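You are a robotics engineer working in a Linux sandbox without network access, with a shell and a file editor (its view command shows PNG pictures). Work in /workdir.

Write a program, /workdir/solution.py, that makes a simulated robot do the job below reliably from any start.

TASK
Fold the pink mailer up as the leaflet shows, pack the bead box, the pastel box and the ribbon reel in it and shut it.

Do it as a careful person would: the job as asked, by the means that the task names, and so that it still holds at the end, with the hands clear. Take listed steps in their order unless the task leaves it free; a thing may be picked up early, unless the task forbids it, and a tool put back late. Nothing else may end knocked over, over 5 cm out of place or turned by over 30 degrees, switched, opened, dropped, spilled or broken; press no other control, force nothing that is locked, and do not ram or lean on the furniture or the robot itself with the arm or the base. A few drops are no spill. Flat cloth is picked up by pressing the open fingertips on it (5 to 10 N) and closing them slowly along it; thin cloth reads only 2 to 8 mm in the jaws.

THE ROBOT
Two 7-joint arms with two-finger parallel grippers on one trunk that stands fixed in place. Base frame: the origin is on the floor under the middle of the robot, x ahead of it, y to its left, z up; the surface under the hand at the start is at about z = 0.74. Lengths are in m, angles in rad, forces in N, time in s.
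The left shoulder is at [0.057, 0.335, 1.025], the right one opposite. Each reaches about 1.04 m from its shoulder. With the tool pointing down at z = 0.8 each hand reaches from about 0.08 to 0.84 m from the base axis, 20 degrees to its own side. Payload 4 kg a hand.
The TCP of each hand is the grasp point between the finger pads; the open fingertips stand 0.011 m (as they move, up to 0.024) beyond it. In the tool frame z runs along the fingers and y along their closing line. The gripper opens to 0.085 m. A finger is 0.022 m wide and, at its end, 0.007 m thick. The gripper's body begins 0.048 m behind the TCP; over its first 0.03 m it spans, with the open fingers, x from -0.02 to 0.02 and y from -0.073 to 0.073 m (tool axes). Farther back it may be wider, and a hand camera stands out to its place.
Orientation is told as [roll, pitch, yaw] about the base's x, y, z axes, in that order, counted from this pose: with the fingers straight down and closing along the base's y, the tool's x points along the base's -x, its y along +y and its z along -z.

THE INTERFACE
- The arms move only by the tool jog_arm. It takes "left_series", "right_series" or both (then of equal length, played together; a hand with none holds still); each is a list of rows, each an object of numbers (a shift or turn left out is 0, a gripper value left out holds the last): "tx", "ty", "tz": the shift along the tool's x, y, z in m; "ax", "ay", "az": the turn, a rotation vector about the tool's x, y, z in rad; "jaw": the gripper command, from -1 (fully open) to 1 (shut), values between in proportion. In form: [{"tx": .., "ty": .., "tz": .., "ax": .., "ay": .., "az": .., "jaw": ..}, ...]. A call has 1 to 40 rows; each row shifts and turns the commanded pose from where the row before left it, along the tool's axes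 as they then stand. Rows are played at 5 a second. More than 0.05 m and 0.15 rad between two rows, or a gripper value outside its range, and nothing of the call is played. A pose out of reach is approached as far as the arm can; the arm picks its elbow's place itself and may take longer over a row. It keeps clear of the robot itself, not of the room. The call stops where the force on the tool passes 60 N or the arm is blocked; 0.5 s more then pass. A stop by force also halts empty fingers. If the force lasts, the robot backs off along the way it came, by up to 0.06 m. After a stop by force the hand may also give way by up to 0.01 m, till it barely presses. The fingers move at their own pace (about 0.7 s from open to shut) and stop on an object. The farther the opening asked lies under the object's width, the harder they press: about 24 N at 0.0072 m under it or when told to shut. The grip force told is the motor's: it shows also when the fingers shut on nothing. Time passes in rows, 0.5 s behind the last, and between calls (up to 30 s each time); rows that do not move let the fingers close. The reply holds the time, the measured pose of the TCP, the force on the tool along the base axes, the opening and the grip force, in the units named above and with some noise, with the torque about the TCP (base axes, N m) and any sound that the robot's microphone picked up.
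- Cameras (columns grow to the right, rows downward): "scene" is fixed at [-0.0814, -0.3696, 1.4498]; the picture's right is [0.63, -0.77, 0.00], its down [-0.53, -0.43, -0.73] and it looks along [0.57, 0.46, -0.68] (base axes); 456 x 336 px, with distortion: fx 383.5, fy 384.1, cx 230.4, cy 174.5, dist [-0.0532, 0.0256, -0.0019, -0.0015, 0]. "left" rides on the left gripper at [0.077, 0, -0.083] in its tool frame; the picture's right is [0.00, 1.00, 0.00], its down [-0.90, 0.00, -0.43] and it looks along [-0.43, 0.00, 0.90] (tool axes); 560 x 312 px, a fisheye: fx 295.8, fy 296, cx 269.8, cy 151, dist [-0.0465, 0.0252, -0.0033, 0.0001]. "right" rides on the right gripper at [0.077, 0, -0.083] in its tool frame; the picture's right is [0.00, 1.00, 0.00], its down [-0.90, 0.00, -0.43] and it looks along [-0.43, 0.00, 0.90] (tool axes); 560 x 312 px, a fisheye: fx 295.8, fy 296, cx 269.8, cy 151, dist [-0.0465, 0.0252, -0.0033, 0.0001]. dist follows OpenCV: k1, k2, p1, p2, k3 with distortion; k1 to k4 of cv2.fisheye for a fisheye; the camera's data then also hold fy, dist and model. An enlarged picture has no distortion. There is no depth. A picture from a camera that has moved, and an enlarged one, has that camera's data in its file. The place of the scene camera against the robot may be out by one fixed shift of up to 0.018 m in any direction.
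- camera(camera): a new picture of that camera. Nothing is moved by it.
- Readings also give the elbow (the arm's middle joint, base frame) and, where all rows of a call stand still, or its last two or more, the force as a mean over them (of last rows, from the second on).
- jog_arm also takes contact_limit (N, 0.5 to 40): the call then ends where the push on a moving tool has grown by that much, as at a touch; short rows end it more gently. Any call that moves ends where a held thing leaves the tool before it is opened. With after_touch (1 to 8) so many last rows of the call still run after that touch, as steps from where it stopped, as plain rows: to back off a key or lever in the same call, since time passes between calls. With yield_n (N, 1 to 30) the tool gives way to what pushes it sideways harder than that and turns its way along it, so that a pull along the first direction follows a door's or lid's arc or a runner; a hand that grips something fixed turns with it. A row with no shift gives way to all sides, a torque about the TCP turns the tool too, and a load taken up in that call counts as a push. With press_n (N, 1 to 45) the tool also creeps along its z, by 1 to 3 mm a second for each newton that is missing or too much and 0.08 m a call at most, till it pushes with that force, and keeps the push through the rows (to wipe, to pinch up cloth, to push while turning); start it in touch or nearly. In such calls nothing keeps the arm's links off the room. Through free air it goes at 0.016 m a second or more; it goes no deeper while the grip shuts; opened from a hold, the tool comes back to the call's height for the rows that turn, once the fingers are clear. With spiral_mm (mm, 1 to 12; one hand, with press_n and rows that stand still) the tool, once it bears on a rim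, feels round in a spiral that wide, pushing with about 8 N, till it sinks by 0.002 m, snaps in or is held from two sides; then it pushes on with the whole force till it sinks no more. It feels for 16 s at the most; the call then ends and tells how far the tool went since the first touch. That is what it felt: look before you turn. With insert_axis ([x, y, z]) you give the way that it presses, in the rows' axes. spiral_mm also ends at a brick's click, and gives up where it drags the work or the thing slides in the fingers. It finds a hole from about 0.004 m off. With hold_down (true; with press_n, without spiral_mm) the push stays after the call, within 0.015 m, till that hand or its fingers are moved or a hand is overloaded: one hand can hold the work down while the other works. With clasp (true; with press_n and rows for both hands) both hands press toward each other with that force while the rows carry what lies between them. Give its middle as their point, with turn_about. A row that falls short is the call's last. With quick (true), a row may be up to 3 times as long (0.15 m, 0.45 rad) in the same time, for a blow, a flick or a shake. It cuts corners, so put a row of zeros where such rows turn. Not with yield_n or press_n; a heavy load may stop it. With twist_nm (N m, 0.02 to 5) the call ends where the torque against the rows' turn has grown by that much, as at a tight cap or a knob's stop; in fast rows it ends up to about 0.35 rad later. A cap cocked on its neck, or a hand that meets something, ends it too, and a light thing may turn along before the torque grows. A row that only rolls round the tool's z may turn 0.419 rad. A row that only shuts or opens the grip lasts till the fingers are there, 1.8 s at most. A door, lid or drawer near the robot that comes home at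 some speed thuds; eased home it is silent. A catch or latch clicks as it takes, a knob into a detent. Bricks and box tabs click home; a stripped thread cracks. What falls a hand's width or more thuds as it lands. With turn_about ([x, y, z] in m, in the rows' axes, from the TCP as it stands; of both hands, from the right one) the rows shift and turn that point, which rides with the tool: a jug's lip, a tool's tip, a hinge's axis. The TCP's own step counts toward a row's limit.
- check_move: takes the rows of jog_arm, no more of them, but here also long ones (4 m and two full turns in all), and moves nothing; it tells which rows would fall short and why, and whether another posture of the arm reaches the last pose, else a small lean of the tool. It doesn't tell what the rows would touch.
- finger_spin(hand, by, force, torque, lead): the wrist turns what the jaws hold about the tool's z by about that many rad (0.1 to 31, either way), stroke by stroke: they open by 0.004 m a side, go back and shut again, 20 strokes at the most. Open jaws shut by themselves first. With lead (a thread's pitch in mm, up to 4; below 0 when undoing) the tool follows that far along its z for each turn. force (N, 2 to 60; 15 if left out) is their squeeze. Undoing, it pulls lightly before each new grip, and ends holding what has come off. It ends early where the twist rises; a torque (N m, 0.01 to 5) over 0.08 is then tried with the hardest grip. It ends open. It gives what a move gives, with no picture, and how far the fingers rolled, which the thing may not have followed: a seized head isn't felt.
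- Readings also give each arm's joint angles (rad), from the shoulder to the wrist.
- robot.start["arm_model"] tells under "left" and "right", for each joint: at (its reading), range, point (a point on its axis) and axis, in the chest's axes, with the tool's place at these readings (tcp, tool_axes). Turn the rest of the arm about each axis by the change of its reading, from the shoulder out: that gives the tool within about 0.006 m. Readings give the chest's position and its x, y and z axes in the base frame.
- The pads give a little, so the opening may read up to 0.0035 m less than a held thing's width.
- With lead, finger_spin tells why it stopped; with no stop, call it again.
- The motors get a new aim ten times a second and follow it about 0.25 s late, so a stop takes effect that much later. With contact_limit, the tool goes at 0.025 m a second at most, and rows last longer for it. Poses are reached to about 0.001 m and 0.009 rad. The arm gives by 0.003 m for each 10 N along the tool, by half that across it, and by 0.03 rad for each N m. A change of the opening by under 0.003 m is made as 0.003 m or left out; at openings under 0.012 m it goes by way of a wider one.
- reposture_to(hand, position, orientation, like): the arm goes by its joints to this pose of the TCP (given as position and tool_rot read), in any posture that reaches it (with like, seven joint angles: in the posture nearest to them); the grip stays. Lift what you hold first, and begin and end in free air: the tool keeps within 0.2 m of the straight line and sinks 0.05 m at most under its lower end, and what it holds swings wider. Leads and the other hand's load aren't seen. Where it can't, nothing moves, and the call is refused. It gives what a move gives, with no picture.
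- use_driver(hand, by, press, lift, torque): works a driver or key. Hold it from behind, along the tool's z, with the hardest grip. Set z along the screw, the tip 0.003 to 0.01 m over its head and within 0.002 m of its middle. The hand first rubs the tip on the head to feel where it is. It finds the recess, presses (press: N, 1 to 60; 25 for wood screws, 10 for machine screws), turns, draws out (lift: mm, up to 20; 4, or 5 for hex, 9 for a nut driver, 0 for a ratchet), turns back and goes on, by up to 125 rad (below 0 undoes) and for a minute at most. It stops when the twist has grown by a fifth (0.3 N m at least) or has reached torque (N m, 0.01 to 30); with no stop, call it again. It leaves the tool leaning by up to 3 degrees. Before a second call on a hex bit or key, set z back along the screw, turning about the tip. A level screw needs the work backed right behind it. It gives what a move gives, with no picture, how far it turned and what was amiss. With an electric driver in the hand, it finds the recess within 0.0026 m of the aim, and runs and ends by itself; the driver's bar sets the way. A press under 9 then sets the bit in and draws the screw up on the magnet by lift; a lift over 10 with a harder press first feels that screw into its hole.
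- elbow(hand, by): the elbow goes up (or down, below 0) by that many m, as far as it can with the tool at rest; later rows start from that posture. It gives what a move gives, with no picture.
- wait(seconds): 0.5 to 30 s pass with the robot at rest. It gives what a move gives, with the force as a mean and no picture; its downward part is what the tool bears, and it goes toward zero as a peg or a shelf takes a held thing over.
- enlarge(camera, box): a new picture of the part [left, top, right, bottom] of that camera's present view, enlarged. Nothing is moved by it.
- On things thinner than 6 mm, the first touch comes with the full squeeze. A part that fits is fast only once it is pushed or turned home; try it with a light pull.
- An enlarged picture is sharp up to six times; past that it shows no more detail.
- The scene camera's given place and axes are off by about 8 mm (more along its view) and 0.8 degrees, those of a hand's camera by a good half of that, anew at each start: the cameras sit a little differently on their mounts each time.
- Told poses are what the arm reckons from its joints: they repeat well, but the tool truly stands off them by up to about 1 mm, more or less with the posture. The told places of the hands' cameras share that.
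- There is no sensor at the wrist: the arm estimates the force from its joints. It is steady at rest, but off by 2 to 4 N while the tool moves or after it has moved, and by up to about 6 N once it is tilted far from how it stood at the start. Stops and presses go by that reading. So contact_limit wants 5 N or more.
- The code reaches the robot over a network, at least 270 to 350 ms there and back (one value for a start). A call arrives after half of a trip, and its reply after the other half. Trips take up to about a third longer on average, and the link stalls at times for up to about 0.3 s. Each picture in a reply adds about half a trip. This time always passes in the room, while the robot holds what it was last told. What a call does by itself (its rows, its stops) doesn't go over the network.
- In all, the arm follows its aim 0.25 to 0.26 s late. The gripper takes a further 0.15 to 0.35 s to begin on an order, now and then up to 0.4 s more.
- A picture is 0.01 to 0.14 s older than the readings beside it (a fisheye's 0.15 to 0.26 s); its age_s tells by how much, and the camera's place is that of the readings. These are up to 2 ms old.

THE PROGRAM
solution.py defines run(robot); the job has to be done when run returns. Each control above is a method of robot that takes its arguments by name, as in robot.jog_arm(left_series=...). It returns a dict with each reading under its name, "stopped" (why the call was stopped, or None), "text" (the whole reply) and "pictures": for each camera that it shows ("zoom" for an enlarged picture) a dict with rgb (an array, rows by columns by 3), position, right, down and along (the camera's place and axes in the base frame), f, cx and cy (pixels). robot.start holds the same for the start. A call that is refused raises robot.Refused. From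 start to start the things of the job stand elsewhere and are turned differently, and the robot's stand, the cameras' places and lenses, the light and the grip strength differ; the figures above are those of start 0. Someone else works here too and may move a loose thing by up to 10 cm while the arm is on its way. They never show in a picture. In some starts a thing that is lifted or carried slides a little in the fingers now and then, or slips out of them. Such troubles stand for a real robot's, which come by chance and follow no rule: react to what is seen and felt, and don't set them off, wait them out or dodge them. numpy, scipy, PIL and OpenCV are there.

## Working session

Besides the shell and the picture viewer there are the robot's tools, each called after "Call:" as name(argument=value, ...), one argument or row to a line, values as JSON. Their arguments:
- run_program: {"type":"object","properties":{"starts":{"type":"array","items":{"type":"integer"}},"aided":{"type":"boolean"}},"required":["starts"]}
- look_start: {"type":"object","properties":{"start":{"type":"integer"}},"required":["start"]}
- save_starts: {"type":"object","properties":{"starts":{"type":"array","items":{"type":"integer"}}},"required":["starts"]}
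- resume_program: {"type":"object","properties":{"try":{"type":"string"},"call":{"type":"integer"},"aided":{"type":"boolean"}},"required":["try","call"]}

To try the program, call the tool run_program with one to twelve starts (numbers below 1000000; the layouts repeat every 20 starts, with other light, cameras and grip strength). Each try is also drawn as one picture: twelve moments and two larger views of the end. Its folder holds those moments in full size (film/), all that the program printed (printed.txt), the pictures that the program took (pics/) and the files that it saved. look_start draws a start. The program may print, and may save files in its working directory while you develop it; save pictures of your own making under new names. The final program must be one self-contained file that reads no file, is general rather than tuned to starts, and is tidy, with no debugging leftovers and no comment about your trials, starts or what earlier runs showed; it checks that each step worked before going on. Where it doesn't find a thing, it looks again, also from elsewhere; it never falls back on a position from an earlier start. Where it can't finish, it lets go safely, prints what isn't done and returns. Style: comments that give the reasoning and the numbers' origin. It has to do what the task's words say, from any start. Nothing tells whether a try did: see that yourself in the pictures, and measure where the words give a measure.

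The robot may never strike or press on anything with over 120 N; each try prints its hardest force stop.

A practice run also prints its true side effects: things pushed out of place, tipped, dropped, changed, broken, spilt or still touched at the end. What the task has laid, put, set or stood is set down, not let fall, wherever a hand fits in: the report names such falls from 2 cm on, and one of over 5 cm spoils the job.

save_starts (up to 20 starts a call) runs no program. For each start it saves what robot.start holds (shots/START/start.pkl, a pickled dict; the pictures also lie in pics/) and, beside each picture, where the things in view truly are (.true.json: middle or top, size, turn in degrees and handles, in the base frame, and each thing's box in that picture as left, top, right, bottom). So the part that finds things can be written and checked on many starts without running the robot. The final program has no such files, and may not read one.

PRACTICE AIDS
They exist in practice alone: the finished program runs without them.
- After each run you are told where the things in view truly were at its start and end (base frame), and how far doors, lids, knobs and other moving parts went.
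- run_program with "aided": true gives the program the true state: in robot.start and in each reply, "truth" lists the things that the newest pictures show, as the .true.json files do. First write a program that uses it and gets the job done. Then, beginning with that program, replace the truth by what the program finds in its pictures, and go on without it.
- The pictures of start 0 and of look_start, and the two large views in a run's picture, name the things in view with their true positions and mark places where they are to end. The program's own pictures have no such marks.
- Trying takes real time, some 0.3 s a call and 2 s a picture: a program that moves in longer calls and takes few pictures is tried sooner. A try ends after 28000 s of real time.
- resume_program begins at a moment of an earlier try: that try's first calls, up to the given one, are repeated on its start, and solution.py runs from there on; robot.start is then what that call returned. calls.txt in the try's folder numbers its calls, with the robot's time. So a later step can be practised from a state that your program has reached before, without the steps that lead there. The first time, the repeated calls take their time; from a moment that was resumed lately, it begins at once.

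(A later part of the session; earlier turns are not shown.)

Call:
run_program(
  starts=[412,413,414,415,416,417,418,419,426,429,421,422],
)

```text
start 412: the program ran to its end; ended at 945 s after 427 calls; force stops 0; side effects: none; picture: runs/053_start412/film.png
truly, at the start (base frame, m): pink mailer middle [0.457, -0.172, 0.741], turned -80.0 degrees; bead box middle [0.599, -0.382, 0.749], turned 111.0 degrees; pink mailer inside top [0.461, -0.171, 0.743], turned -80.0 degrees; pastel box middle [0.595, 0.198, 0.748], turned -72.0 degrees; ribbon reel middle [0.381, -0.402, 0.749], turned 52.0 degrees; pink mailer right inner wall middle [0.49, -0.363, 0.741], turned to 0.0 degrees (shut 90.0, open 0.0); pink mailer right wall top middle [0.484, -0.329, 0.741], turned to 0.0 degrees (shut 90.0, open 0.0); pink mailer right outer wall middle [0.478, -0.295, 0.741], turned to -0.0 degrees (shut 90.0, open 0.0); pink mailer right front ear middle [0.389, -0.301, 0.741], turned to -0.0 degrees (shut 90.0, open 0.0); pink mailer right back ear middle [0.565, -0.271, 0.741], turned to 0.0 degrees (shut 90.0, open 0.0); pink mailer left back ear middle [0.525, -0.042, 0.741], turned to 0.0 degrees (shut 90.0, open 0.0); pink mailer right lid wing middle [0.652, -0.245, 0.741], turned to 0.0 degrees (shut 90.0, open 0.0); pink mailer left lid wing middle [0.616, -0.037, 0.741], turned to 0.0 degrees (shut 90.0, open 0.0); pink mailer front wall middle [0.368, -0.187, 0.741], turned to 0.0 degrees (shut 90.0, open 0.0); pink mailer left wall top middle [0.43, -0.014, 0.741], turned to 0.0 degrees (shut 90.0, open 0.0); owl wing middle [0.588, -0.615, 0.745], turned -76.0 degrees
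truly, at the end (base frame, m): pink mailer right wall top middle [0.471, -0.091, 0.805], turned to 88.2 degrees (shut 90.0, open 0.0); pink mailer left wall top middle [0.477, 0.089, 0.804], turned to 90.4 degrees (shut 90.0, open 0.0); pink mailer right outer wall middle [0.471, -0.095, 0.773], turned to 89.6 degrees (shut 90.0, open 0.0); pink mailer left front ear middle [0.444, 0.09, 0.772], turned to 89.5 degrees (shut 90.0, open 0.0); pink mailer left outer wall middle [0.477, 0.092, 0.773], turned to 89.6 degrees (shut 90.0, open 0.0); pink mailer right inner wall middle [0.471, -0.087, 0.774], turned to 91.1 degrees (shut 90.0, open 0.0); pink mailer right lid wing middle [0.472, -0.08, 0.779], turned to 96.8 degrees (shut 90.0, open 0.0); pink mailer left inner wall middle [0.477, 0.085, 0.773], turned to 88.9 degrees (shut 90.0, open 0.0); pink mailer lid middle [0.474, -0.001, 0.802], turned to 91.1 degrees (shut 90.0, open 0.0); pink mailer front wall middle [0.415, 0.001, 0.773], turned to 89.2 degrees (shut 90.0, open 0.0); pink mailer tuck flap middle [0.418, 0.001, 0.772], turned to 88.5 degrees (shut 90.0, open 0.0); pink mailer back wall middle [0.532, -0.003, 0.773], turned to 91.2 degrees (shut 90.0, open 0.0); teal t-shirt middle [0.534, 0.561, 0.763], its own corners (two of the hem, then the upper outer ends) [[0.453, 0.519, 0.742], [0.536, 0.481, 0.755], [0.61, 0.491, 0.751], [0.473, 0.65, 0.741]], the middle of its top edge [0.645, 0.558, 0.754], 24% lying open
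truly, parts that move: pink mailer right inner wall turns from 90 (shut) to 0 (open) degrees: 0 at the start, 0 to 110.3 on the way, 91.1 at the end; pink mailer right wall top turns from 90 (shut) to 0 (open) degrees: 0 at the start, 0 to 99.1 on the way, 88.2 at the end; pink mailer right outer wall turns from 90 (shut) to 0 (open) degrees: -0 at the start, -0.1 to 90.4 on the way, 89.6 at the end; pink mailer right front ear turns from 90 (shut) to 0 (open) degrees: -0 at the start, -4.9 to 162 on the way, 89.5 at the end; pink mailer right back ear turns from 90 (shut) to 0 (open) degrees: 0 at the start, -38.6 to 160 on the way, 89.5 at the end; pink mailer left back ear turns from 90 (shut) to 0 (open) degrees: 0 at the start, -38.6 to 159 on the way, 89.5 at the end; pink mailer right lid wing turns from 90 (shut) to 0 (open) degrees: 0 at the start, 0 to 164.4 on the way, 96.8 at the end; pink mailer left lid wing turns from 90 (shut) to 0 (open) degrees: 0 at the start, 0 to 160.4 on the way, 94.4 at the end
The mailer is folded, packed and shut.

start 413: the program ran to its end; ended at 806 s after 376 calls; force stops 0; side effects: none; picture: runs/053_start413/film.png
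truly, at the start (base frame, m): pink mailer middle [0.444, 0.067, 0.741], turned -69.0 degrees; bead box middle [0.329, -0.15, 0.749], turned -99.0 degrees; pink mailer inside top [0.448, 0.069, 0.743], turned -69.0 degrees; pastel box middle [0.459, 0.401, 0.748], turned -64.0 degrees; ribbon reel middle [0.422, -0.186, 0.749], turned 74.0 degrees; pink mailer right inner wall middle [0.515, -0.114, 0.741], turned to 0.0 degrees (shut 90.0, open 0.0); pink mailer right wall top middle [0.503, -0.082, 0.741], turned to 0.0 degrees (shut 90.0, open 0.0); pink mailer right outer wall middle [0.49, -0.049, 0.741], turned to -0.0 degrees (shut 90.0, open 0.0); pink mailer right back ear middle [0.57, -0.008, 0.741], turned to 0.0 degrees (shut 90.0, open 0.0); pink mailer right front ear middle [0.404, -0.074, 0.741], turned to -0.0 degrees (shut 90.0, open 0.0); pink mailer right lid wing middle [0.65, 0.035, 0.741], turned to 0.0 degrees (shut 90.0, open 0.0); pink mailer left inner wall middle [0.373, 0.248, 0.741], turned to 0.0 degrees (shut 90.0, open 0.0); pink mailer left back ear middle [0.484, 0.208, 0.741], turned to 0.0 degrees (shut 90.0, open 0.0); pink mailer left wall top middle [0.386, 0.216, 0.741], turned to 0.0 degrees (shut 90.0, open 0.0); pink mailer left outer wall middle [0.398, 0.183, 0.741], turned to -0.0 degrees (shut 90.0, open 0.0); pink mailer back wall middle [0.528, 0.1, 0.741], turned to -0.0 degrees (shut 90.0, open 0.0)
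truly, at the end (base frame, m): pink mailer right wall top middle [0.45, -0.085, 0.804], turned to 92.1 degrees (shut 90.0, open 0.0); pink mailer left wall top middle [0.457, 0.095, 0.804], turned to 91.3 degrees (shut 90.0, open 0.0); pink mailer right outer wall middle [0.45, -0.089, 0.773], turned to 89.6 degrees (shut 90.0, open 0.0); pink mailer left front ear middle [0.424, 0.096, 0.772], turned to 89.5 degrees (shut 90.0, open 0.0); pink mailer left outer wall middle [0.458, 0.098, 0.773], turned to 89.6 degrees (shut 90.0, open 0.0); pink mailer right inner wall middle [0.45, -0.082, 0.773], turned to 87.2 degrees (shut 90.0, open 0.0); pink mailer right lid wing middle [0.451, -0.074, 0.779], turned to 97.4 degrees (shut 90.0, open 0.0); pink mailer left inner wall middle [0.457, 0.091, 0.773], turned to 88.0 degrees (shut 90.0, open 0.0); pink mailer lid middle [0.454, 0.005, 0.802], turned to 91.1 degrees (shut 90.0, open 0.0); pink mailer front wall middle [0.394, 0.007, 0.773], turned to 89.2 degrees (shut 90.0, open 0.0); pink mailer tuck flap middle [0.397, 0.007, 0.772], turned to 88.5 degrees (shut 90.0, open 0.0); pink mailer back wall middle [0.512, 0.002, 0.773], turned to 91.2 degrees (shut 90.0, open 0.0); owl wing middle [0.538, -0.465, 0.745], turned -76.0 degrees; owl beak middle [0.646, -0.481, 0.745], turned -55.0 degrees; mailer leaflet middle [0.837, 0.07, 0.873], turned -90.0 degrees
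truly, parts that move: pink mailer right inner wall turns from 90 (shut) to 0 (open) degrees: 0 at the start, 0 to 109.1 on the way, 87.2 at the end; pink mailer right wall top turns from 90 (shut) to 0 (open) degrees: 0 at the start, -0.1 to 98.7 on the way, 92.1 at the end; pink mailer right outer wall turns from 90 (shut) to 0 (open) degrees: -0 at the start, -0.1 to 90.4 on the way, 89.6 at the end; pink mailer right back ear turns from 90 (shut) to 0 (open) degrees: 0 at the start, -34.8 to 158.6 on the way, 89.5 at the end; pink mailer right front ear turns from 90 (shut) to 0 (open) degrees: -0 at the start, -7.5 to 164 on the way, 89.5 at the end; pink mailer right lid wing turns from 90 (shut) to 0 (open) degrees: 0 at the start, 0 to 165.4 on the way, 97.4 at the end; pink mailer left inner wall turns from 90 (shut) to 0 (open) degrees: 0 at the start, 0 to 109 on the way, 88 at the end; pink mailer left back ear turns from 90 (shut) to 0 (open) degrees: 0 at the start, -34.8 to 157.1 on the way, 89.5 at the end
Trouble with packing the bead box: the right hand has lost its hold.
The mailer is folded, packed and shut.

start 414: the program ran to its end; ended at 882 s after 394 calls; force stops 0; side effects: none; picture: runs/053_start414/film.png
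truly, at the start (base frame, m): pink mailer middle [0.405, -0.157, 0.741], turned -76.0 degrees; bead box middle [0.663, -0.385, 0.749], turned -127.0 degrees; pink mailer inside top [0.409, -0.156, 0.743], turned -76.0 degrees; pastel box middle [0.498, 0.228, 0.748], turned 158.0 degrees; ribbon reel middle [0.369, -0.419, 0.749], turned -154.0 degrees; pink mailer left lid wing middle [0.555, -0.012, 0.741], turned to 0.0 degrees (shut 90.0, open 0.0); pink mailer left back ear middle [0.464, -0.023, 0.741], turned to 0.0 degrees (shut 90.0, open 0.0); pink mailer right inner wall middle [0.451, -0.346, 0.741], turned to 0.0 degrees (shut 90.0, open 0.0); pink mailer lid middle [0.579, -0.115, 0.741], turned to -0.0 degrees (shut 90.0, open 0.0); pink mailer right wall top middle [0.443, -0.313, 0.741], turned to 0.0 degrees (shut 90.0, open 0.0); pink mailer tuck flap middle [0.662, -0.094, 0.741], turned to -0.0 degrees (shut 90.0, open 0.0); pink mailer back wall middle [0.493, -0.136, 0.741], turned to -0.0 degrees (shut 90.0, open 0.0); pink mailer left wall top middle [0.367, -0.002, 0.741], turned to 0.0 degrees (shut 90.0, open 0.0); pink mailer left outer wall middle [0.375, -0.036, 0.741], turned to -0.0 degrees (shut 90.0, open 0.0); pink mailer left inner wall middle [0.358, 0.031, 0.741], turned to 0.0 degrees (shut 90.0, open 0.0); pink mailer right outer wall middle [0.434, -0.279, 0.741], turned to -0.0 degrees (shut 90.0, open 0.0)
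truly, at the end (base frame, m): pink mailer right wall top middle [0.466, -0.085, 0.805], turned to 90.0 degrees (shut 90.0, open 0.0); pink mailer left wall top middle [0.469, 0.096, 0.804], turned to 90.7 degrees (shut 90.0, open 0.0); pink mailer right outer wall middle [0.466, -0.088, 0.773], turned to 89.6 degrees (shut 90.0, open 0.0); pink mailer left outer wall middle [0.47, 0.099, 0.773], turned to 89.6 degrees (shut 90.0, open 0.0); pink mailer left front ear middle [0.436, 0.096, 0.772], turned to 89.5 degrees (shut 90.0, open 0.0); pink mailer right inner wall middle [0.466, -0.081, 0.774], turned to 89.4 degrees (shut 90.0, open 0.0); pink mailer left inner wall middle [0.469, 0.092, 0.773], turned to 88.7 degrees (shut 90.0, open 0.0); pink mailer right lid wing middle [0.467, -0.074, 0.779], turned to 95.2 degrees (shut 90.0, open 0.0); pink mailer lid middle [0.468, 0.005, 0.802], turned to 91.2 degrees (shut 90.0, open 0.0); pink mailer front wall middle [0.408, 0.007, 0.773], turned to 89.3 degrees (shut 90.0, open 0.0); pink mailer tuck flap middle [0.411, 0.007, 0.772], turned to 88.4 degrees (shut 90.0, open 0.0); pink mailer back wall middle [0.526, 0.004, 0.773], turned to 91.1 degrees (shut 90.0, open 0.0); teal t-shirt middle [0.484, 0.561, 0.763], its own corners (two of the hem, then the upper outer ends) [[0.403, 0.519, 0.742], [0.486, 0.481, 0.755], [0.56, 0.491, 0.751], [0.423, 0.65, 0.741]], the middle of its top edge [0.595, 0.558, 0.754], 24% lying open; mailer leaflet middle [0.829, -0.066, 0.873], turned -92.0 degrees
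truly, parts that move: pink mailer left lid wing turns from 90 (shut) to 0 (open) degrees: 0 at the start, 0 to 159.4 on the way, 93.5 at the end; pink mailer left back ear turns from 90 (shut) to 0 (open) degrees: 0 at the start, -36.5 to 156.7 on the way, 89.5 at the end; pink mailer right inner wall turns from 90 (shut) to 0 (open) degrees: 0 at the start, 0 to 109.1 on the way, 89.4 at the end; pink mailer lid turns from 90 (shut) to 0 (open) degrees: -0 at the start, -3.5 to 91.2 on the way, 91.2 at the end; pink mailer right wall top turns from 90 (shut) to 0 (open) degrees: 0 at the start, 0 to 99.1 on the way, 90 at the end; pink mailer tuck flap turns from 90 (shut) to 0 (open) degrees: -0 at the start, -0.7 to 110.5 on the way, 88.4 at the end; pink mailer back wall turns from 90 (shut) to 0 (open) degrees: -0 at the start, -0 to 150.4 on the way, 91.1 at the end; pink mailer left wall top turns from 90 (shut) to 0 (open) degrees: 0 at the start, 0 to 99.5 on the way, 90.7 at the end
Trouble with the front wall: the pastel box is not square between the fingers.
The mailer is folded, packed and shut.

start 415: the program ran to its end; ended at 726 s after 336 calls; force stops 0; side effects: none; picture: runs/053_start415/film.png
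truly, at the start (base frame, m): pink mailer middle [0.326, -0.025, 0.741], turned -97.0 degrees; bead box middle [0.564, -0.234, 0.749], turned -108.0 degrees; pink mailer inside top [0.33, -0.025, 0.743], turned -97.0 degrees; pastel box middle [0.486, 0.323, 0.748], turned -178.0 degrees; ribbon reel middle [0.354, -0.315, 0.749], turned -52.0 degrees; pink mailer right lid wing middle [0.492, -0.152, 0.741], turned to 0.0 degrees (shut 90.0, open 0.0); pink mailer left lid wing middle [0.518, 0.057, 0.741], turned to 0.0 degrees (shut 90.0, open 0.0); pink mailer left back ear middle [0.429, 0.079, 0.741], turned to 0.0 degrees (shut 90.0, open 0.0); pink mailer left inner wall middle [0.35, 0.168, 0.741], turned to 0.0 degrees (shut 90.0, open 0.0); pink mailer right back ear middle [0.4, -0.151, 0.741], turned to 0.0 degrees (shut 90.0, open 0.0); pink mailer left wall top middle [0.346, 0.134, 0.741], turned to 0.0 degrees (shut 90.0, open 0.0); pink mailer left outer wall middle [0.342, 0.099, 0.741], turned to -0.0 degrees (shut 90.0, open 0.0); pink mailer right inner wall middle [0.302, -0.218, 0.741], turned to 0.0 degrees (shut 90.0, open 0.0); owl wing middle [0.488, -0.565, 0.745], turned -76.0 degrees; pink mailer right wall top middle [0.306, -0.184, 0.741], turned to 0.0 degrees (shut 90.0, open 0.0); pink mailer right outer wall middle [0.31, -0.149, 0.741], turned to -0.0 degrees (shut 90.0, open 0.0)
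truly, at the end (base frame, m): pink mailer right wall top middle [0.467, -0.081, 0.805], turned to 86.2 degrees (shut 90.0, open 0.0); pink mailer left wall top middle [0.464, 0.099, 0.804], turned to 92.8 degrees (shut 90.0, open 0.0); pink mailer right outer wall middle [0.467, -0.085, 0.773], turned to 89.6 degrees (shut 90.0, open 0.0); pink mailer left outer wall middle [0.464, 0.102, 0.773], turned to 89.6 degrees (shut 90.0, open 0.0); pink mailer left front ear middle [0.431, 0.098, 0.772], turned to 89.5 degrees (shut 90.0, open 0.0); pink mailer right inner wall middle [0.467, -0.078, 0.774], turned to 93.1 degrees (shut 90.0, open 0.0); pink mailer right lid wing middle [0.468, -0.071, 0.779], turned to 95.1 degrees (shut 90.0, open 0.0); pink mailer left inner wall middle [0.464, 0.095, 0.773], turned to 86.5 degrees (shut 90.0, open 0.0); pink mailer left lid wing middle [0.465, 0.088, 0.779], turned to 96.5 degrees (shut 90.0, open 0.0); pink mailer lid middle [0.466, 0.009, 0.802], turned to 91.1 degrees (shut 90.0, open 0.0); pink mailer front wall middle [0.406, 0.008, 0.773], turned to 89.2 degrees (shut 90.0, open 0.0); pink mailer tuck flap middle [0.409, 0.008, 0.772], turned to 88.5 degrees (shut 90.0, open 0.0); pink mailer back wall middle [0.524, 0.01, 0.773], turned to 91.2 degrees (shut 90.0, open 0.0); mailer leaflet middle [0.778, -0.022, 0.873], turned -91.0 degrees; owl wing middle [0.488, -0.565, 0.745], turned -76.0 degrees; teal t-shirt middle [0.434, 0.611, 0.763], its own corners (two of the hem, then the upper outer ends) [[0.353, 0.569, 0.742], [0.436, 0.53, 0.755], [0.51, 0.541, 0.751], [0.374, 0.7, 0.741]], the middle of its top edge [0.546, 0.607, 0.754], 24% lying open
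truly, parts that move: pink mailer right lid wing turns from 90 (shut) to 0 (open) degrees: 0 at the start, 0 to 161.5 on the way, 95.1 at the end; pink mailer left lid wing turns from 90 (shut) to 0 (open) degrees: 0 at the start, 0 to 164 on the way, 96.5 at the end; pink mailer left back ear turns from 90 (shut) to 0 (open) degrees: 0 at the start, -27.8 to 159.6 on the way, 89.5 at the end; pink mailer left inner wall turns from 90 (shut) to 0 (open) degrees: 0 at the start, 0 to 105 on the way, 86.5 at the end; pink mailer right back ear turns from 90 (shut) to 0 (open) degrees: 0 at the start, -27.8 to 154.5 on the way, 89.5 at the end; pink mailer left wall top turns from 90 (shut) to 0 (open) degrees: 0 at the start, 0 to 99.6 on the way, 92.8 at the end; pink mailer left outer wall turns from 90 (shut) to 0 (open) degrees: -0 at the start, -0 to 90.4 on the way, 89.6 at the end; pink mailer right inner wall turns from 90 (shut) to 0 (open) degrees: 0 at the start, 0 to 108.8 on the way, 93.1 at the end
The mailer is folded, packed and shut.

start 416: the program ran to its end; ended at 894 s after 421 calls; force stops 0; side effects: none; picture: runs/053_start416/film.png
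truly, at the start (base frame, m): pink mailer middle [0.429, -0.05, 0.741], turned -101.0 degrees; bead box middle [0.489, -0.344, 0.749], turned 156.0 degrees; pink mailer inside top [0.433, -0.05, 0.743], turned -101.0 degrees; pastel box middle [0.634, 0.151, 0.748], turned -162.0 degrees; ribbon reel middle [0.647, -0.283, 0.749], turned 119.0 degrees; pink mailer left inner wall middle [0.466, 0.141, 0.741], turned to 0.0 degrees (shut 90.0, open 0.0); pink mailer left wall top middle [0.459, 0.107, 0.741], turned to 0.0 degrees (shut 90.0, open 0.0); pink mailer left outer wall middle [0.453, 0.073, 0.741], turned to -0.0 degrees (shut 90.0, open 0.0); pink mailer left back ear middle [0.539, 0.048, 0.741], turned to 0.0 degrees (shut 90.0, open 0.0); pink mailer left lid wing middle [0.626, 0.02, 0.741], turned to 0.0 degrees (shut 90.0, open 0.0); pink mailer left front ear middle [0.364, 0.081, 0.741], turned to -0.0 degrees (shut 90.0, open 0.0); pink mailer right back ear middle [0.495, -0.18, 0.741], turned to 0.0 degrees (shut 90.0, open 0.0); pink mailer right lid wing middle [0.587, -0.187, 0.741], turned to 0.0 degrees (shut 90.0, open 0.0); pink mailer right inner wall middle [0.393, -0.24, 0.741], turned to 0.0 degrees (shut 90.0, open 0.0); pink mailer right wall top middle [0.4, -0.207, 0.741], turned to 0.0 degrees (shut 90.0, open 0.0); pink mailer back wall middle [0.519, -0.067, 0.741], turned to -0.0 degrees (shut 90.0, open 0.0)
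truly, at the end (base frame, m): pink mailer left wall top middle [0.457, 0.07, 0.804], turned to 92.7 degrees (shut 90.0, open 0.0); pink mailer right wall top middle [0.465, -0.11, 0.805], turned to 83.6 degrees (shut 90.0, open 0.0); pink mailer left outer wall middle [0.457, 0.073, 0.773], turned to 89.6 degrees (shut 90.0, open 0.0); pink mailer right outer wall middle [0.465, -0.114, 0.773], turned to 89.6 degrees (shut 90.0, open 0.0); pink mailer left front ear middle [0.424, 0.068, 0.772], turned to 89.5 degrees (shut 90.0, open 0.0); pink mailer left inner wall middle [0.457, 0.066, 0.773], turned to 86.6 degrees (shut 90.0, open 0.0); pink mailer right inner wall middle [0.465, -0.107, 0.774], turned to 95.7 degrees (shut 90.0, open 0.0); pink mailer left lid wing middle [0.458, 0.059, 0.779], turned to 96.2 degrees (shut 90.0, open 0.0); pink mailer right lid wing middle [0.465, -0.1, 0.779], turned to 95.2 degrees (shut 90.0, open 0.0); pink mailer lid middle [0.461, -0.02, 0.802], turned to 91.1 degrees (shut 90.0, open 0.0); pink mailer front wall middle [0.401, -0.023, 0.773], turned to 89.2 degrees (shut 90.0, open 0.0); pink mailer tuck flap middle [0.404, -0.023, 0.772], turned to 88.5 degrees (shut 90.0, open 0.0); pink mailer back wall middle [0.519, -0.018, 0.773], turned to 91.2 degrees (shut 90.0, open 0.0); owl wing middle [0.538, -0.565, 0.745], turned -76.0 degrees; owl beak middle [0.646, -0.581, 0.745], turned -55.0 degrees; teal t-shirt middle [0.484, 0.611, 0.763], its own corners (two of the hem, then the upper outer ends) [[0.403, 0.569, 0.742], [0.486, 0.531, 0.755], [0.56, 0.541, 0.751], [0.423, 0.7, 0.741]], the middle of its top edge [0.595, 0.608, 0.754], 24% lying open
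truly, parts that move: pink mailer left inner wall turns from 90 (shut) to 0 (open) degrees: 0 at the start, 0 to 109.8 on the way, 86.6 at the end; pink mailer left wall top turns from 90 (shut) to 0 (open) degrees: 0 at the start, -0.1 to 99.7 on the way, 92.7 at the end; pink mailer left outer wall turns from 90 (shut) to 0 (open) degrees: -0 at the start, -0 to 90.4 on the way, 89.6 at the end; pink mailer left back ear turns from 90 (shut) to 0 (open) degrees: 0 at the start, -36.5 to 158.5 on the way, 89.5 at the end; pink mailer left lid wing turns from 90 (shut) to 0 (open) degrees: 0 at the start, 0 to 163.6 on the way, 96.2 at the end; pink mailer left front ear turns from 90 (shut) to 0 (open) degrees: -0 at the start, -8.3 to 164.3 on the way, 89.5 at the end; pink mailer right back ear turns from 90 (shut) to 0 (open) degrees: 0 at the start, -36.5 to 154.4 on the way, 89.5 at the end; pink mailer right lid wing turns from 90 (shut) to 0 (open) degrees: 0 at the start, 0 to 161.7 on the way, 95.2 at the end
The mailer is folded, packed and shut.

start 417: the program ran to its end; ended at 829 s after 376 calls; force stops 0; side effects: none; picture: runs/053_start417/film.png
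truly, at the start (base frame, m): pink mailer middle [0.432, 0.08, 0.741], turned -122.0 degrees; bead box middle [0.398, -0.196, 0.749], turned -121.0 degrees; pink mailer inside top [0.436, 0.078, 0.743], turned -122.0 degrees; pastel box middle [0.624, 0.271, 0.748], turned -33.0 degrees; ribbon reel middle [0.538, -0.208, 0.749], turned 146.0 degrees; pink mailer left wall top middle [0.517, 0.215, 0.741], turned to 0.0 degrees (shut 90.0, open 0.0); pink mailer left inner wall middle [0.536, 0.244, 0.741], turned to 0.0 degrees (shut 90.0, open 0.0); pink mailer left outer wall middle [0.499, 0.186, 0.741], turned to -0.0 degrees (shut 90.0, open 0.0); pink mailer left front ear middle [0.419, 0.226, 0.741], turned to -0.0 degrees (shut 90.0, open 0.0); pink mailer left back ear middle [0.57, 0.131, 0.741], turned to 0.0 degrees (shut 90.0, open 0.0); pink mailer right back ear middle [0.446, -0.066, 0.741], turned to 0.0 degrees (shut 90.0, open 0.0); pink mailer right lid wing middle [0.528, -0.105, 0.741], turned to 0.0 degrees (shut 90.0, open 0.0); pink mailer front wall middle [0.356, 0.128, 0.741], turned to 0.0 degrees (shut 90.0, open 0.0); pink mailer right inner wall middle [0.329, -0.084, 0.741], turned to 0.0 degrees (shut 90.0, open 0.0); pink mailer right wall top middle [0.347, -0.055, 0.741], turned to 0.0 degrees (shut 90.0, open 0.0); pink mailer right outer wall middle [0.366, -0.026, 0.741], turned to -0.0 degrees (shut 90.0, open 0.0)
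truly, at the end (base frame, m): pink mailer right wall top middle [0.461, -0.046, 0.805], turned to 87.4 degrees (shut 90.0, open 0.0); pink mailer left wall top middle [0.46, 0.135, 0.804], turned to 92.6 degrees (shut 90.0, open 0.0); pink mailer right outer wall middle [0.461, -0.049, 0.773], turned to 89.6 degrees (shut 90.0, open 0.0); pink mailer left outer wall middle [0.46, 0.138, 0.773], turned to 89.6 degrees (shut 90.0, open 0.0); pink mailer left front ear middle [0.427, 0.135, 0.772], turned to 89.5 degrees (shut 90.0, open 0.0); pink mailer right inner wall middle [0.461, -0.042, 0.774], turned to 91.9 degrees (shut 90.0, open 0.0); pink mailer right lid wing middle [0.461, -0.035, 0.779], turned to 96.7 degrees (shut 90.0, open 0.0); pink mailer left inner wall middle [0.46, 0.131, 0.773], turned to 86.8 degrees (shut 90.0, open 0.0); pink mailer lid middle [0.461, 0.045, 0.803], turned to 90.8 degrees (shut 90.0, open 0.0); pink mailer tuck flap middle [0.404, 0.044, 0.773], turned to 88.8 degrees (shut 90.0, open 0.0); pink mailer front wall middle [0.401, 0.044, 0.773], turned to 89.3 degrees (shut 90.0, open 0.0); pink mailer back wall middle [0.519, 0.045, 0.773], turned to 91.1 degrees (shut 90.0, open 0.0); owl wing middle [0.538, -0.515, 0.745], turned -76.0 degrees; mailer leaflet middle [0.829, -0.051, 0.873], turned -89.0 degrees; teal t-shirt middle [0.483, 0.661, 0.763], its own corners (two of the hem, then the upper outer ends) [[0.403, 0.619, 0.742], [0.486, 0.581, 0.755], [0.56, 0.591, 0.751], [0.423, 0.75, 0.741]], the middle of its top edge [0.595, 0.658, 0.754], 24% lying open
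truly, parts that move: pink mailer left wall top turns from 90 (shut) to 0 (open) degrees: 0 at the start, 0 to 99.6 on the way, 92.6 at the end; pink mailer left inner wall turns from 90 (shut) to 0 (open) degrees: 0 at the start, 0 to 107.4 on the way, 86.8 at the end; pink mailer left outer wall turns from 90 (shut) to 0 (open) degrees: -0 at the start, -0 to 90.4 on the way, 89.6 at the end; pink mailer left front ear turns from 90 (shut) to 0 (open) degrees: -0 at the start, -4.5 to 163.2 on the way, 89.5 at the end; pink mailer left back ear turns from 90 (shut) to 0 (open) degrees: 0 at the start, -32.3 to 157.1 on the way, 89.5 at the end; pink mailer right back ear turns from 90 (shut) to 0 (open) degrees: 0 at the start, -32.3 to 157.3 on the way, 89.5 at the end; pink mailer right lid wing turns from 90 (shut) to 0 (open) degrees: 0 at the start, 0 to 164.3 on the way, 96.7 at the end; pink mailer front wall turns from 90 (shut) to 0 (open) degrees: 0 at the start, 0 to 136.9 on the way, 89.3 at the end
The mailer is folded, packed and shut.

start 418: the program ran to its end; ended at 906 s after 413 calls; force stops 0; side effects: none; picture: runs/053_start418/film.png
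truly, at the start (base frame, m): pink mailer middle [0.485, 0.052, 0.741], turned -63.0 degrees; bead box middle [0.585, -0.259, 0.749], turned 125.0 degrees; pink mailer inside top [0.489, 0.054, 0.743], turned -63.0 degrees; pastel box middle [0.711, 0.324, 0.748], turned -129.0 degrees; ribbon reel middle [0.721, -0.139, 0.749], turned -65.0 degrees; pink mailer left back ear middle [0.511, 0.197, 0.741], turned to 0.0 degrees (shut 90.0, open 0.0); pink mailer left outer wall middle [0.428, 0.163, 0.741], turned to -0.0 degrees (shut 90.0, open 0.0); pink mailer left wall top middle [0.412, 0.194, 0.741], turned to 0.0 degrees (shut 90.0, open 0.0); pink mailer left lid wing middle [0.597, 0.229, 0.741], turned to 0.0 degrees (shut 90.0, open 0.0); pink mailer left inner wall middle [0.396, 0.225, 0.741], turned to 0.0 degrees (shut 90.0, open 0.0); pink mailer back wall middle [0.566, 0.094, 0.741], turned to -0.0 degrees (shut 90.0, open 0.0); pink mailer lid middle [0.645, 0.135, 0.741], turned to -0.0 degrees (shut 90.0, open 0.0); pink mailer left front ear middle [0.353, 0.115, 0.741], turned to -0.0 degrees (shut 90.0, open 0.0); pink mailer front wall middle [0.405, 0.011, 0.741], turned to 0.0 degrees (shut 90.0, open 0.0); pink mailer tuck flap middle [0.72, 0.174, 0.741], turned to -0.0 degrees (shut 90.0, open 0.0); pink mailer right inner wall middle [0.574, -0.12, 0.741], turned to 0.0 degrees (shut 90.0, open 0.0)
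truly, at the end (base frame, m): pink mailer left wall top middle [0.473, 0.097, 0.805], turned to 86.9 degrees (shut 90.0, open 0.0); pink mailer right wall top middle [0.472, -0.084, 0.805], turned to 86.6 degrees (shut 90.0, open 0.0); pink mailer left outer wall middle [0.473, 0.1, 0.773], turned to 89.6 degrees (shut 90.0, open 0.0); pink mailer right outer wall middle [0.472, -0.087, 0.773], turned to 89.6 degrees (shut 90.0, open 0.0); pink mailer left front ear middle [0.44, 0.097, 0.772], turned to 89.5 degrees (shut 90.0, open 0.0); pink mailer left inner wall middle [0.473, 0.093, 0.774], turned to 92.4 degrees (shut 90.0, open 0.0); pink mailer right lid wing middle [0.473, -0.074, 0.78], turned to 93.0 degrees (shut 90.0, open 0.0); pink mailer right inner wall middle [0.472, -0.08, 0.774], turned to 92.8 degrees (shut 90.0, open 0.0); pink mailer lid middle [0.473, 0.007, 0.803], turned to 90.5 degrees (shut 90.0, open 0.0); pink mailer tuck flap middle [0.416, 0.007, 0.773], turned to 89.2 degrees (shut 90.0, open 0.0); pink mailer front wall middle [0.413, 0.007, 0.773], turned to 89.2 degrees (shut 90.0, open 0.0); pink mailer back wall middle [0.531, 0.006, 0.773], turned to 91.1 degrees (shut 90.0, open 0.0); owl wing middle [0.588, -0.465, 0.745], turned -76.0 degrees; owl beak middle [0.696, -0.481, 0.745], turned -55.0 degrees
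truly, parts that move: pink mailer left back ear turns from 90 (shut) to 0 (open) degrees: 0 at the start, -34.9 to 158.1 on the way, 89.5 at the end; pink mailer left outer wall turns from 90 (shut) to 0 (open) degrees: -0 at the start, -0 to 90.4 on the way, 89.6 at the end; pink mailer left wall top turns from 90 (shut) to 0 (open) degrees: 0 at the start, 0 to 99.7 on the way, 86.9 at the end; pink mailer left lid wing turns from 90 (shut) to 0 (open) degrees: 0 at the start, 0 to 161.3 on the way, 94.8 at the end; pink mailer left inner wall turns from 90 (shut) to 0 (open) degrees: 0 at the start, 0 to 109.2 on the way, 92.4 at the end; pink mailer back wall turns from 90 (shut) to 0 (open) degrees: -0 at the start, -0 to 150 on the way, 91.1 at the end; pink mailer lid turns from 90 (shut) to 0 (open) degrees: -0 at the start, -3.6 to 90.5 on the way, 90.5 at the end; pink mailer left front ear turns from 90 (shut) to 0 (open) degrees: -0 at the start, -5.7 to 164.6 on the way, 89.5 at the end
Trouble with packing the bead box: a finger came down on something.
The mailer is folded, packed and shut.

start 419: the program ran to its end; ended at 908 s after 417 calls; force stops 0; side effects: none; picture: runs/053_start419/film.png
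truly, at the start (base frame, m): pink mailer middle [0.339, 0.018, 0.741], turned -99.0 degrees; bead box middle [0.622, -0.233, 0.749], turned 69.0 degrees; pink mailer inside top [0.343, 0.017, 0.743], turned -99.0 degrees; pastel box middle [0.629, 0.24, 0.748], turned 63.0 degrees; ribbon reel middle [0.487, -0.266, 0.749], turned 142.0 degrees; pink mailer left back ear middle [0.446, 0.117, 0.741], turned to 0.0 degrees (shut 90.0, open 0.0); pink mailer left wall top middle [0.366, 0.175, 0.741], turned to 0.0 degrees (shut 90.0, open 0.0); pink mailer left inner wall middle [0.371, 0.209, 0.741], turned to 0.0 degrees (shut 90.0, open 0.0); pink mailer left outer wall middle [0.36, 0.141, 0.741], turned to -0.0 degrees (shut 90.0, open 0.0); pink mailer left lid wing middle [0.534, 0.092, 0.741], turned to 0.0 degrees (shut 90.0, open 0.0); pink mailer left front ear middle [0.27, 0.147, 0.741], turned to -0.0 degrees (shut 90.0, open 0.0); pink mailer back wall middle [0.429, 0.003, 0.741], turned to -0.0 degrees (shut 90.0, open 0.0); pink mailer right lid wing middle [0.5, -0.116, 0.741], turned to 0.0 degrees (shut 90.0, open 0.0); pink mailer right back ear middle [0.408, -0.112, 0.741], turned to 0.0 degrees (shut 90.0, open 0.0); pink mailer right inner wall middle [0.307, -0.174, 0.741], turned to 0.0 degrees (shut 90.0, open 0.0); pink mailer lid middle [0.516, -0.012, 0.741], turned to -0.0 degrees (shut 90.0, open 0.0)
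truly, at the end (base frame, m): pink mailer right wall top middle [0.467, -0.052, 0.804], turned to 91.5 degrees (shut 90.0, open 0.0); pink mailer left wall top middle [0.465, 0.128, 0.804], turned to 92.5 degrees (shut 90.0, open 0.0); pink mailer right outer wall middle [0.467, -0.055, 0.773], turned to 89.6 degrees (shut 90.0, open 0.0); pink mailer left outer wall middle [0.465, 0.132, 0.773], turned to 89.6 degrees (shut 90.0, open 0.0); pink mailer left front ear middle [0.432, 0.128, 0.772], turned to 89.5 degrees (shut 90.0, open 0.0); pink mailer right inner wall middle [0.467, -0.048, 0.773], turned to 87.8 degrees (shut 90.0, open 0.0); pink mailer right lid wing middle [0.467, -0.041, 0.779], turned to 97.0 degrees (shut 90.0, open 0.0); pink mailer left inner wall middle [0.465, 0.124, 0.773], turned to 86.8 degrees (shut 90.0, open 0.0); pink mailer lid middle [0.466, 0.038, 0.802], turned to 91.1 degrees (shut 90.0, open 0.0); pink mailer front wall middle [0.406, 0.037, 0.773], turned to 89.2 degrees (shut 90.0, open 0.0); pink mailer tuck flap middle [0.409, 0.037, 0.772], turned to 88.5 degrees (shut 90.0, open 0.0); pink mailer back wall middle [0.524, 0.039, 0.773], turned to 91.2 degrees (shut 90.0, open 0.0); mailer leaflet middle [0.778, 0.01, 0.873], turned -91.0 degrees; owl beak middle [0.596, -0.531, 0.745], turned -55.0 degrees; teal t-shirt middle [0.433, 0.661, 0.763], its own corners (two of the hem, then the upper outer ends) [[0.353, 0.619, 0.742], [0.436, 0.581, 0.755], [0.51, 0.591, 0.751], [0.373, 0.75, 0.741]], the middle of its top edge [0.545, 0.658, 0.754], 24% lying open
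truly, parts that move: pink mailer left back ear turns from 90 (shut) to 0 (open) degrees: 0 at the start, -38.9 to 159.4 on the way, 89.5 at the end; pink mailer left wall top turns from 90 (shut) to 0 (open) degrees: 0 at the start, -0.1 to 99.6 on the way, 92.5 at the end; pink mailer left inner wall turns from 90 (shut) to 0 (open) degrees: 0 at the start, 0 to 110.7 on the way, 86.8 at the end; pink mailer left outer wall turns from 90 (shut) to 0 (open) degrees: -0 at the start, -0 to 90.4 on the way, 89.6 at the end; pink mailer left lid wing turns from 90 (shut) to 0 (open) degrees: 0 at the start, 0 to 163 on the way, 95.9 at the end; pink mailer left front ear turns from 90 (shut) to 0 (open) degrees: -0 at the start, -8.9 to 164 on the way, 89.5 at the end; pink mailer back wall turns from 90 (shut) to 0 (open) degrees: -0 at the start, -0 to 151.1 on the way, 91.2 at the end; pink mailer right lid wing turns from 90 (shut) to 0 (open) degrees: 0 at the start, 0 to 164.5 on the way, 97 at the end
Trouble with the front wall: the front wall's edge slips off the finger.
Trouble with the front wall: the front wall's edge slips off the finger.
The mailer is folded, packed and shut.

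start 426: the program ran to its end; ended at 815 s after 349 calls; force stops 1, the hardest at 60 N; side effects: none; picture: runs/053_start426/film.png
truly, at the start (base frame, m): pink mailer middle [0.312, -0.087, 0.741], turned -97.0 degrees; bead box middle [0.577, -0.339, 0.749], turned -51.0 degrees; pink mailer inside top [0.316, -0.087, 0.743], turned -97.0 degrees; pastel box middle [0.614, 0.185, 0.748], turned 133.0 degrees; ribbon reel middle [0.435, -0.324, 0.749], turned -86.0 degrees; pink mailer left lid wing middle [0.504, -0.005, 0.741], turned to 0.0 degrees (shut 90.0, open 0.0); pink mailer right lid wing middle [0.477, -0.214, 0.741], turned to 0.0 degrees (shut 90.0, open 0.0); pink mailer left back ear middle [0.415, 0.017, 0.741], turned to 0.0 degrees (shut 90.0, open 0.0); pink mailer right back ear middle [0.386, -0.213, 0.741], turned to 0.0 degrees (shut 90.0, open 0.0); pink mailer left inner wall middle [0.337, 0.106, 0.741], turned to 0.0 degrees (shut 90.0, open 0.0); pink mailer left wall top middle [0.332, 0.072, 0.741], turned to 0.0 degrees (shut 90.0, open 0.0); pink mailer lid middle [0.49, -0.109, 0.741], turned to -0.0 degrees (shut 90.0, open 0.0); pink mailer left outer wall middle [0.328, 0.037, 0.741], turned to -0.0 degrees (shut 90.0, open 0.0); pink mailer tuck flap middle [0.574, -0.12, 0.741], turned to -0.0 degrees (shut 90.0, open 0.0); owl wing middle [0.488, -0.615, 0.745], turned -76.0 degrees; pink mailer back wall middle [0.402, -0.098, 0.741], turned to -0.0 degrees (shut 90.0, open 0.0)
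truly, at the end (base frame, m): pink mailer middle [0.454, -0.017, 0.741], turned -88.0 degrees; bead box middle [0.476, 0.025, 0.752], turned 1.0 degrees; pink mailer inside top [0.458, -0.017, 0.743], turned -88.0 degrees; pastel box middle [0.692, 0.247, 0.748], turned 140.0 degrees; ribbon reel middle [0.435, -0.324, 0.749], turned -86.0 degrees; pink mailer left lid wing middle [0.512, 0.09, 0.863], turned to 0.0 degrees (shut 90.0, open 0.0); pink mailer right lid wing middle [0.517, -0.121, 0.863], turned to 1.3 degrees (shut 90.0, open 0.0); pink mailer right wall top middle [0.457, -0.107, 0.804], turned to 91.5 degrees (shut 90.0, open 0.0); pink mailer left wall top middle [0.452, 0.073, 0.805], turned to 87.5 degrees (shut 90.0, open 0.0); pink mailer right outer wall middle [0.457, -0.111, 0.773], turned to 89.6 degrees (shut 90.0, open 0.0); pink mailer left outer wall middle [0.452, 0.076, 0.773], turned to 89.6 degrees (shut 90.0, open 0.0); pink mailer right inner wall middle [0.457, -0.103, 0.773], turned to 87.9 degrees (shut 90.0, open 0.0); pink mailer left front ear middle [0.419, 0.072, 0.772], turned to 89.5 degrees (shut 90.0, open 0.0); pink mailer left inner wall middle [0.452, 0.069, 0.774], turned to 91.9 degrees (shut 90.0, open 0.0); pink mailer left back ear middle [0.485, 0.074, 0.772], turned to 89.5 degrees (shut 90.0, open 0.0); pink mailer tuck flap middle [0.515, -0.015, 0.947], turned to 0.9 degrees (shut 90.0, open 0.0)
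truly, parts that move: pink mailer left lid wing turns from 90 (shut) to 0 (open) degrees: 0 at the start, 0 to 0.1 on the way, 0 at the end; pink mailer right lid wing turns from 90 (shut) to 0 (open) degrees: 0 at the start, 0 to 1.5 on the way, 1.3 at the end; pink mailer left back ear turns from 90 (shut) to 0 (open) degrees: 0 at the start, -32.5 to 157.2 on the way, 89.5 at the end; pink mailer right back ear turns from 90 (shut) to 0 (open) degrees: 0 at the start, -32.5 to 157.2 on the way, 89.5 at the end; pink mailer left inner wall turns from 90 (shut) to 0 (open) degrees: 0 at the start, 0 to 109.9 on the way, 91.9 at the end; pink mailer left wall top turns from 90 (shut) to 0 (open) degrees: 0 at the start, 0 to 99.6 on the way, 87.5 at the end; pink mailer lid turns from 90 (shut) to 0 (open) degrees: -0 at the start, -0.2 to 9.8 on the way, 0.2 at the end; pink mailer left outer wall turns from 90 (shut) to 0 (open) degrees: -0 at the start, -0 to 90.4 on the way, 89.6 at the end
Trouble with the front wall: a move was stopped: stopped in row 11 (right hand): the force on the tool passed its limit at 60 N (the readings are from after the stop); the commanded pose is now the measured one.
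Trouble with packing the pastel box: a finger came down on something.
Trouble with packing the pastel box: the pastel box is not square between the fingers.
Trouble with packing the pastel box: the pastel box is not square between the fingers.
Trouble with packing the pastel box: the pastel box is not square between the fingers.
Trouble with packing the pastel box: a finger came down on something.
Trouble with packing the pastel box: the pastel box is not square between the fingers.
Trouble with packing the pastel box: a finger came down on something.
Giving up: there is no getting on with packing the pastel box.
Not done: packing the pastel box, packing the ribbon reel, the tuck flap and left wing, the right wing, the lid.

start 429: the program ran to its end; ended at 921 s after 424 calls; force stops 0; side effects: none; picture: runs/053_start429/film.png
truly, at the start (base frame, m): pink mailer middle [0.453, 0.079, 0.741], turned 27.0 degrees; bead box middle [0.272, -0.222, 0.749], turned 44.0 degrees; pink mailer inside top [0.451, 0.083, 0.743], turned 27.0 degrees; pastel box middle [0.59, 0.285, 0.748], turned 124.0 degrees; ribbon reel middle [0.504, -0.208, 0.749], turned -17.0 degrees; pink mailer right lid wing middle [0.465, 0.288, 0.741], turned to 0.0 degrees (shut 90.0, open 0.0); pink mailer right back ear middle [0.516, 0.212, 0.741], turned to 0.0 degrees (shut 90.0, open 0.0); pink mailer right inner wall middle [0.626, 0.168, 0.741], turned to 0.0 degrees (shut 90.0, open 0.0); pink mailer right wall top middle [0.595, 0.152, 0.741], turned to 0.0 degrees (shut 90.0, open 0.0); pink mailer right outer wall middle [0.564, 0.136, 0.741], turned to -0.0 degrees (shut 90.0, open 0.0); pink mailer lid middle [0.371, 0.239, 0.741], turned to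 -0.0 degrees (shut 90.0, open 0.0); pink mailer back wall middle [0.411, 0.16, 0.741], turned to -0.0 degrees (shut 90.0, open 0.0); pink mailer tuck flap middle [0.332, 0.315, 0.741], turned to -0.0 degrees (shut 90.0, open 0.0); pink mailer left front ear middle [0.39, -0.053, 0.741], turned to -0.0 degrees (shut 90.0, open 0.0); pink mailer front wall middle [0.494, -0.001, 0.741], turned to 0.0 degrees (shut 90.0, open 0.0); pink mailer right front ear middle [0.597, 0.053, 0.741], turned to -0.0 degrees (shut 90.0, open 0.0)
truly, at the end (base frame, m): pink mailer right wall top middle [0.466, -0.085, 0.805], turned to 86.7 degrees (shut 90.0, open 0.0); pink mailer left wall top middle [0.472, 0.096, 0.805], turned to 86.9 degrees (shut 90.0, open 0.0); pink mailer right outer wall middle [0.466, -0.088, 0.773], turned to 89.6 degrees (shut 90.0, open 0.0); pink mailer left outer wall middle [0.472, 0.099, 0.773], turned to 89.6 degrees (shut 90.0, open 0.0); pink mailer left front ear middle [0.439, 0.097, 0.772], turned to 89.5 degrees (shut 90.0, open 0.0); pink mailer right inner wall middle [0.467, -0.081, 0.774], turned to 92.7 degrees (shut 90.0, open 0.0); pink mailer right lid wing middle [0.467, -0.075, 0.779], turned to 94.5 degrees (shut 90.0, open 0.0); pink mailer left lid wing middle [0.473, 0.086, 0.779], turned to 92.9 degrees (shut 90.0, open 0.0); pink mailer left inner wall middle [0.472, 0.092, 0.774], turned to 92.5 degrees (shut 90.0, open 0.0); pink mailer lid middle [0.47, 0.006, 0.802], turned to 91.2 degrees (shut 90.0, open 0.0); pink mailer front wall middle [0.41, 0.008, 0.773], turned to 89.3 degrees (shut 90.0, open 0.0); pink mailer tuck flap middle [0.413, 0.007, 0.772], turned to 88.4 degrees (shut 90.0, open 0.0); pink mailer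 back wall middle [0.528, 0.004, 0.773], turned to 91.1 degrees (shut 90.0, open 0.0); owl wing middle [0.488, -0.515, 0.745], turned -76.0 degrees; mailer leaflet middle [0.775, 0.016, 0.873], turned -88.0 degrees; owl belly middle [0.448, -0.615, 0.745], turned -114.0 degrees
truly, parts that move: pink mailer right lid wing turns from 90 (shut) to 0 (open) degrees: 0 at the start, 0 to 160.7 on the way, 94.5 at the end; pink mailer right back ear turns from 90 (shut) to 0 (open) degrees: 0 at the start, -39.6 to 158.2 on the way, 89.5 at the end; pink mailer right inner wall turns from 90 (shut) to 0 (open) degrees: 0 at the start, 0 to 110.1 on the way, 92.7 at the end; pink mailer right wall top turns from 90 (shut) to 0 (open) degrees: 0 at the start, 0 to 98.7 on the way, 86.7 at the end; pink mailer right outer wall turns from 90 (shut) to 0 (open) degrees: -0 at the start, -0.1 to 90.4 on the way, 89.6 at the end; pink mailer lid turns from 90 (shut) to 0 (open) degrees: -0 at the start, -3.7 to 91.2 on the way, 91.2 at the end; pink mailer back wall turns from 90 (shut) to 0 (open) degrees: -0 at the start, -0 to 151.1 on the way, 91.1 at the end; pink mailer tuck flap turns from 90 (shut) to 0 (open) degrees: -0 at the start, -0.5 to 108.7 on the way, 88.4 at the end
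The mailer is folded, packed and shut.

start 421: the program ran to its end; ended at 909 s after 433 calls; force stops 0; side effects: none; picture: runs/053_start421/film.png
truly, at the start (base frame, m): pink mailer middle [0.341, 0.018, 0.741], turned -92.0 degrees; bead box middle [0.488, -0.244, 0.749], turned -156.0 degrees; pink mailer inside top [0.345, 0.018, 0.743], turned -92.0 degrees; pastel box middle [0.445, 0.274, 0.748], turned -97.0 degrees; ribbon reel middle [0.58, -0.181, 0.749], turned 131.0 degrees; pink mailer right lid wing middle [0.519, -0.092, 0.741], turned to 0.0 degrees (shut 90.0, open 0.0); pink mailer right back ear middle [0.427, -0.101, 0.741], turned to 0.0 degrees (shut 90.0, open 0.0); pink mailer left inner wall middle [0.347, 0.212, 0.741], turned to 0.0 degrees (shut 90.0, open 0.0); pink mailer left wall top middle [0.346, 0.178, 0.741], turned to 0.0 degrees (shut 90.0, open 0.0); pink mailer left back ear middle [0.434, 0.132, 0.741], turned to 0.0 degrees (shut 90.0, open 0.0); pink mailer left outer wall middle [0.345, 0.143, 0.741], turned to -0.0 degrees (shut 90.0, open 0.0); pink mailer right inner wall middle [0.336, -0.176, 0.741], turned to 0.0 degrees (shut 90.0, open 0.0); pink mailer right wall top middle [0.337, -0.142, 0.741], turned to 0.0 degrees (shut 90.0, open 0.0); pink mailer left lid wing middle [0.524, 0.118, 0.741], turned to 0.0 degrees (shut 90.0, open 0.0); pink mailer right outer wall middle [0.338, -0.107, 0.741], turned to -0.0 degrees (shut 90.0, open 0.0); pink mailer left front ear middle [0.255, 0.137, 0.741], turned to -0.0 degrees (shut 90.0, open 0.0)
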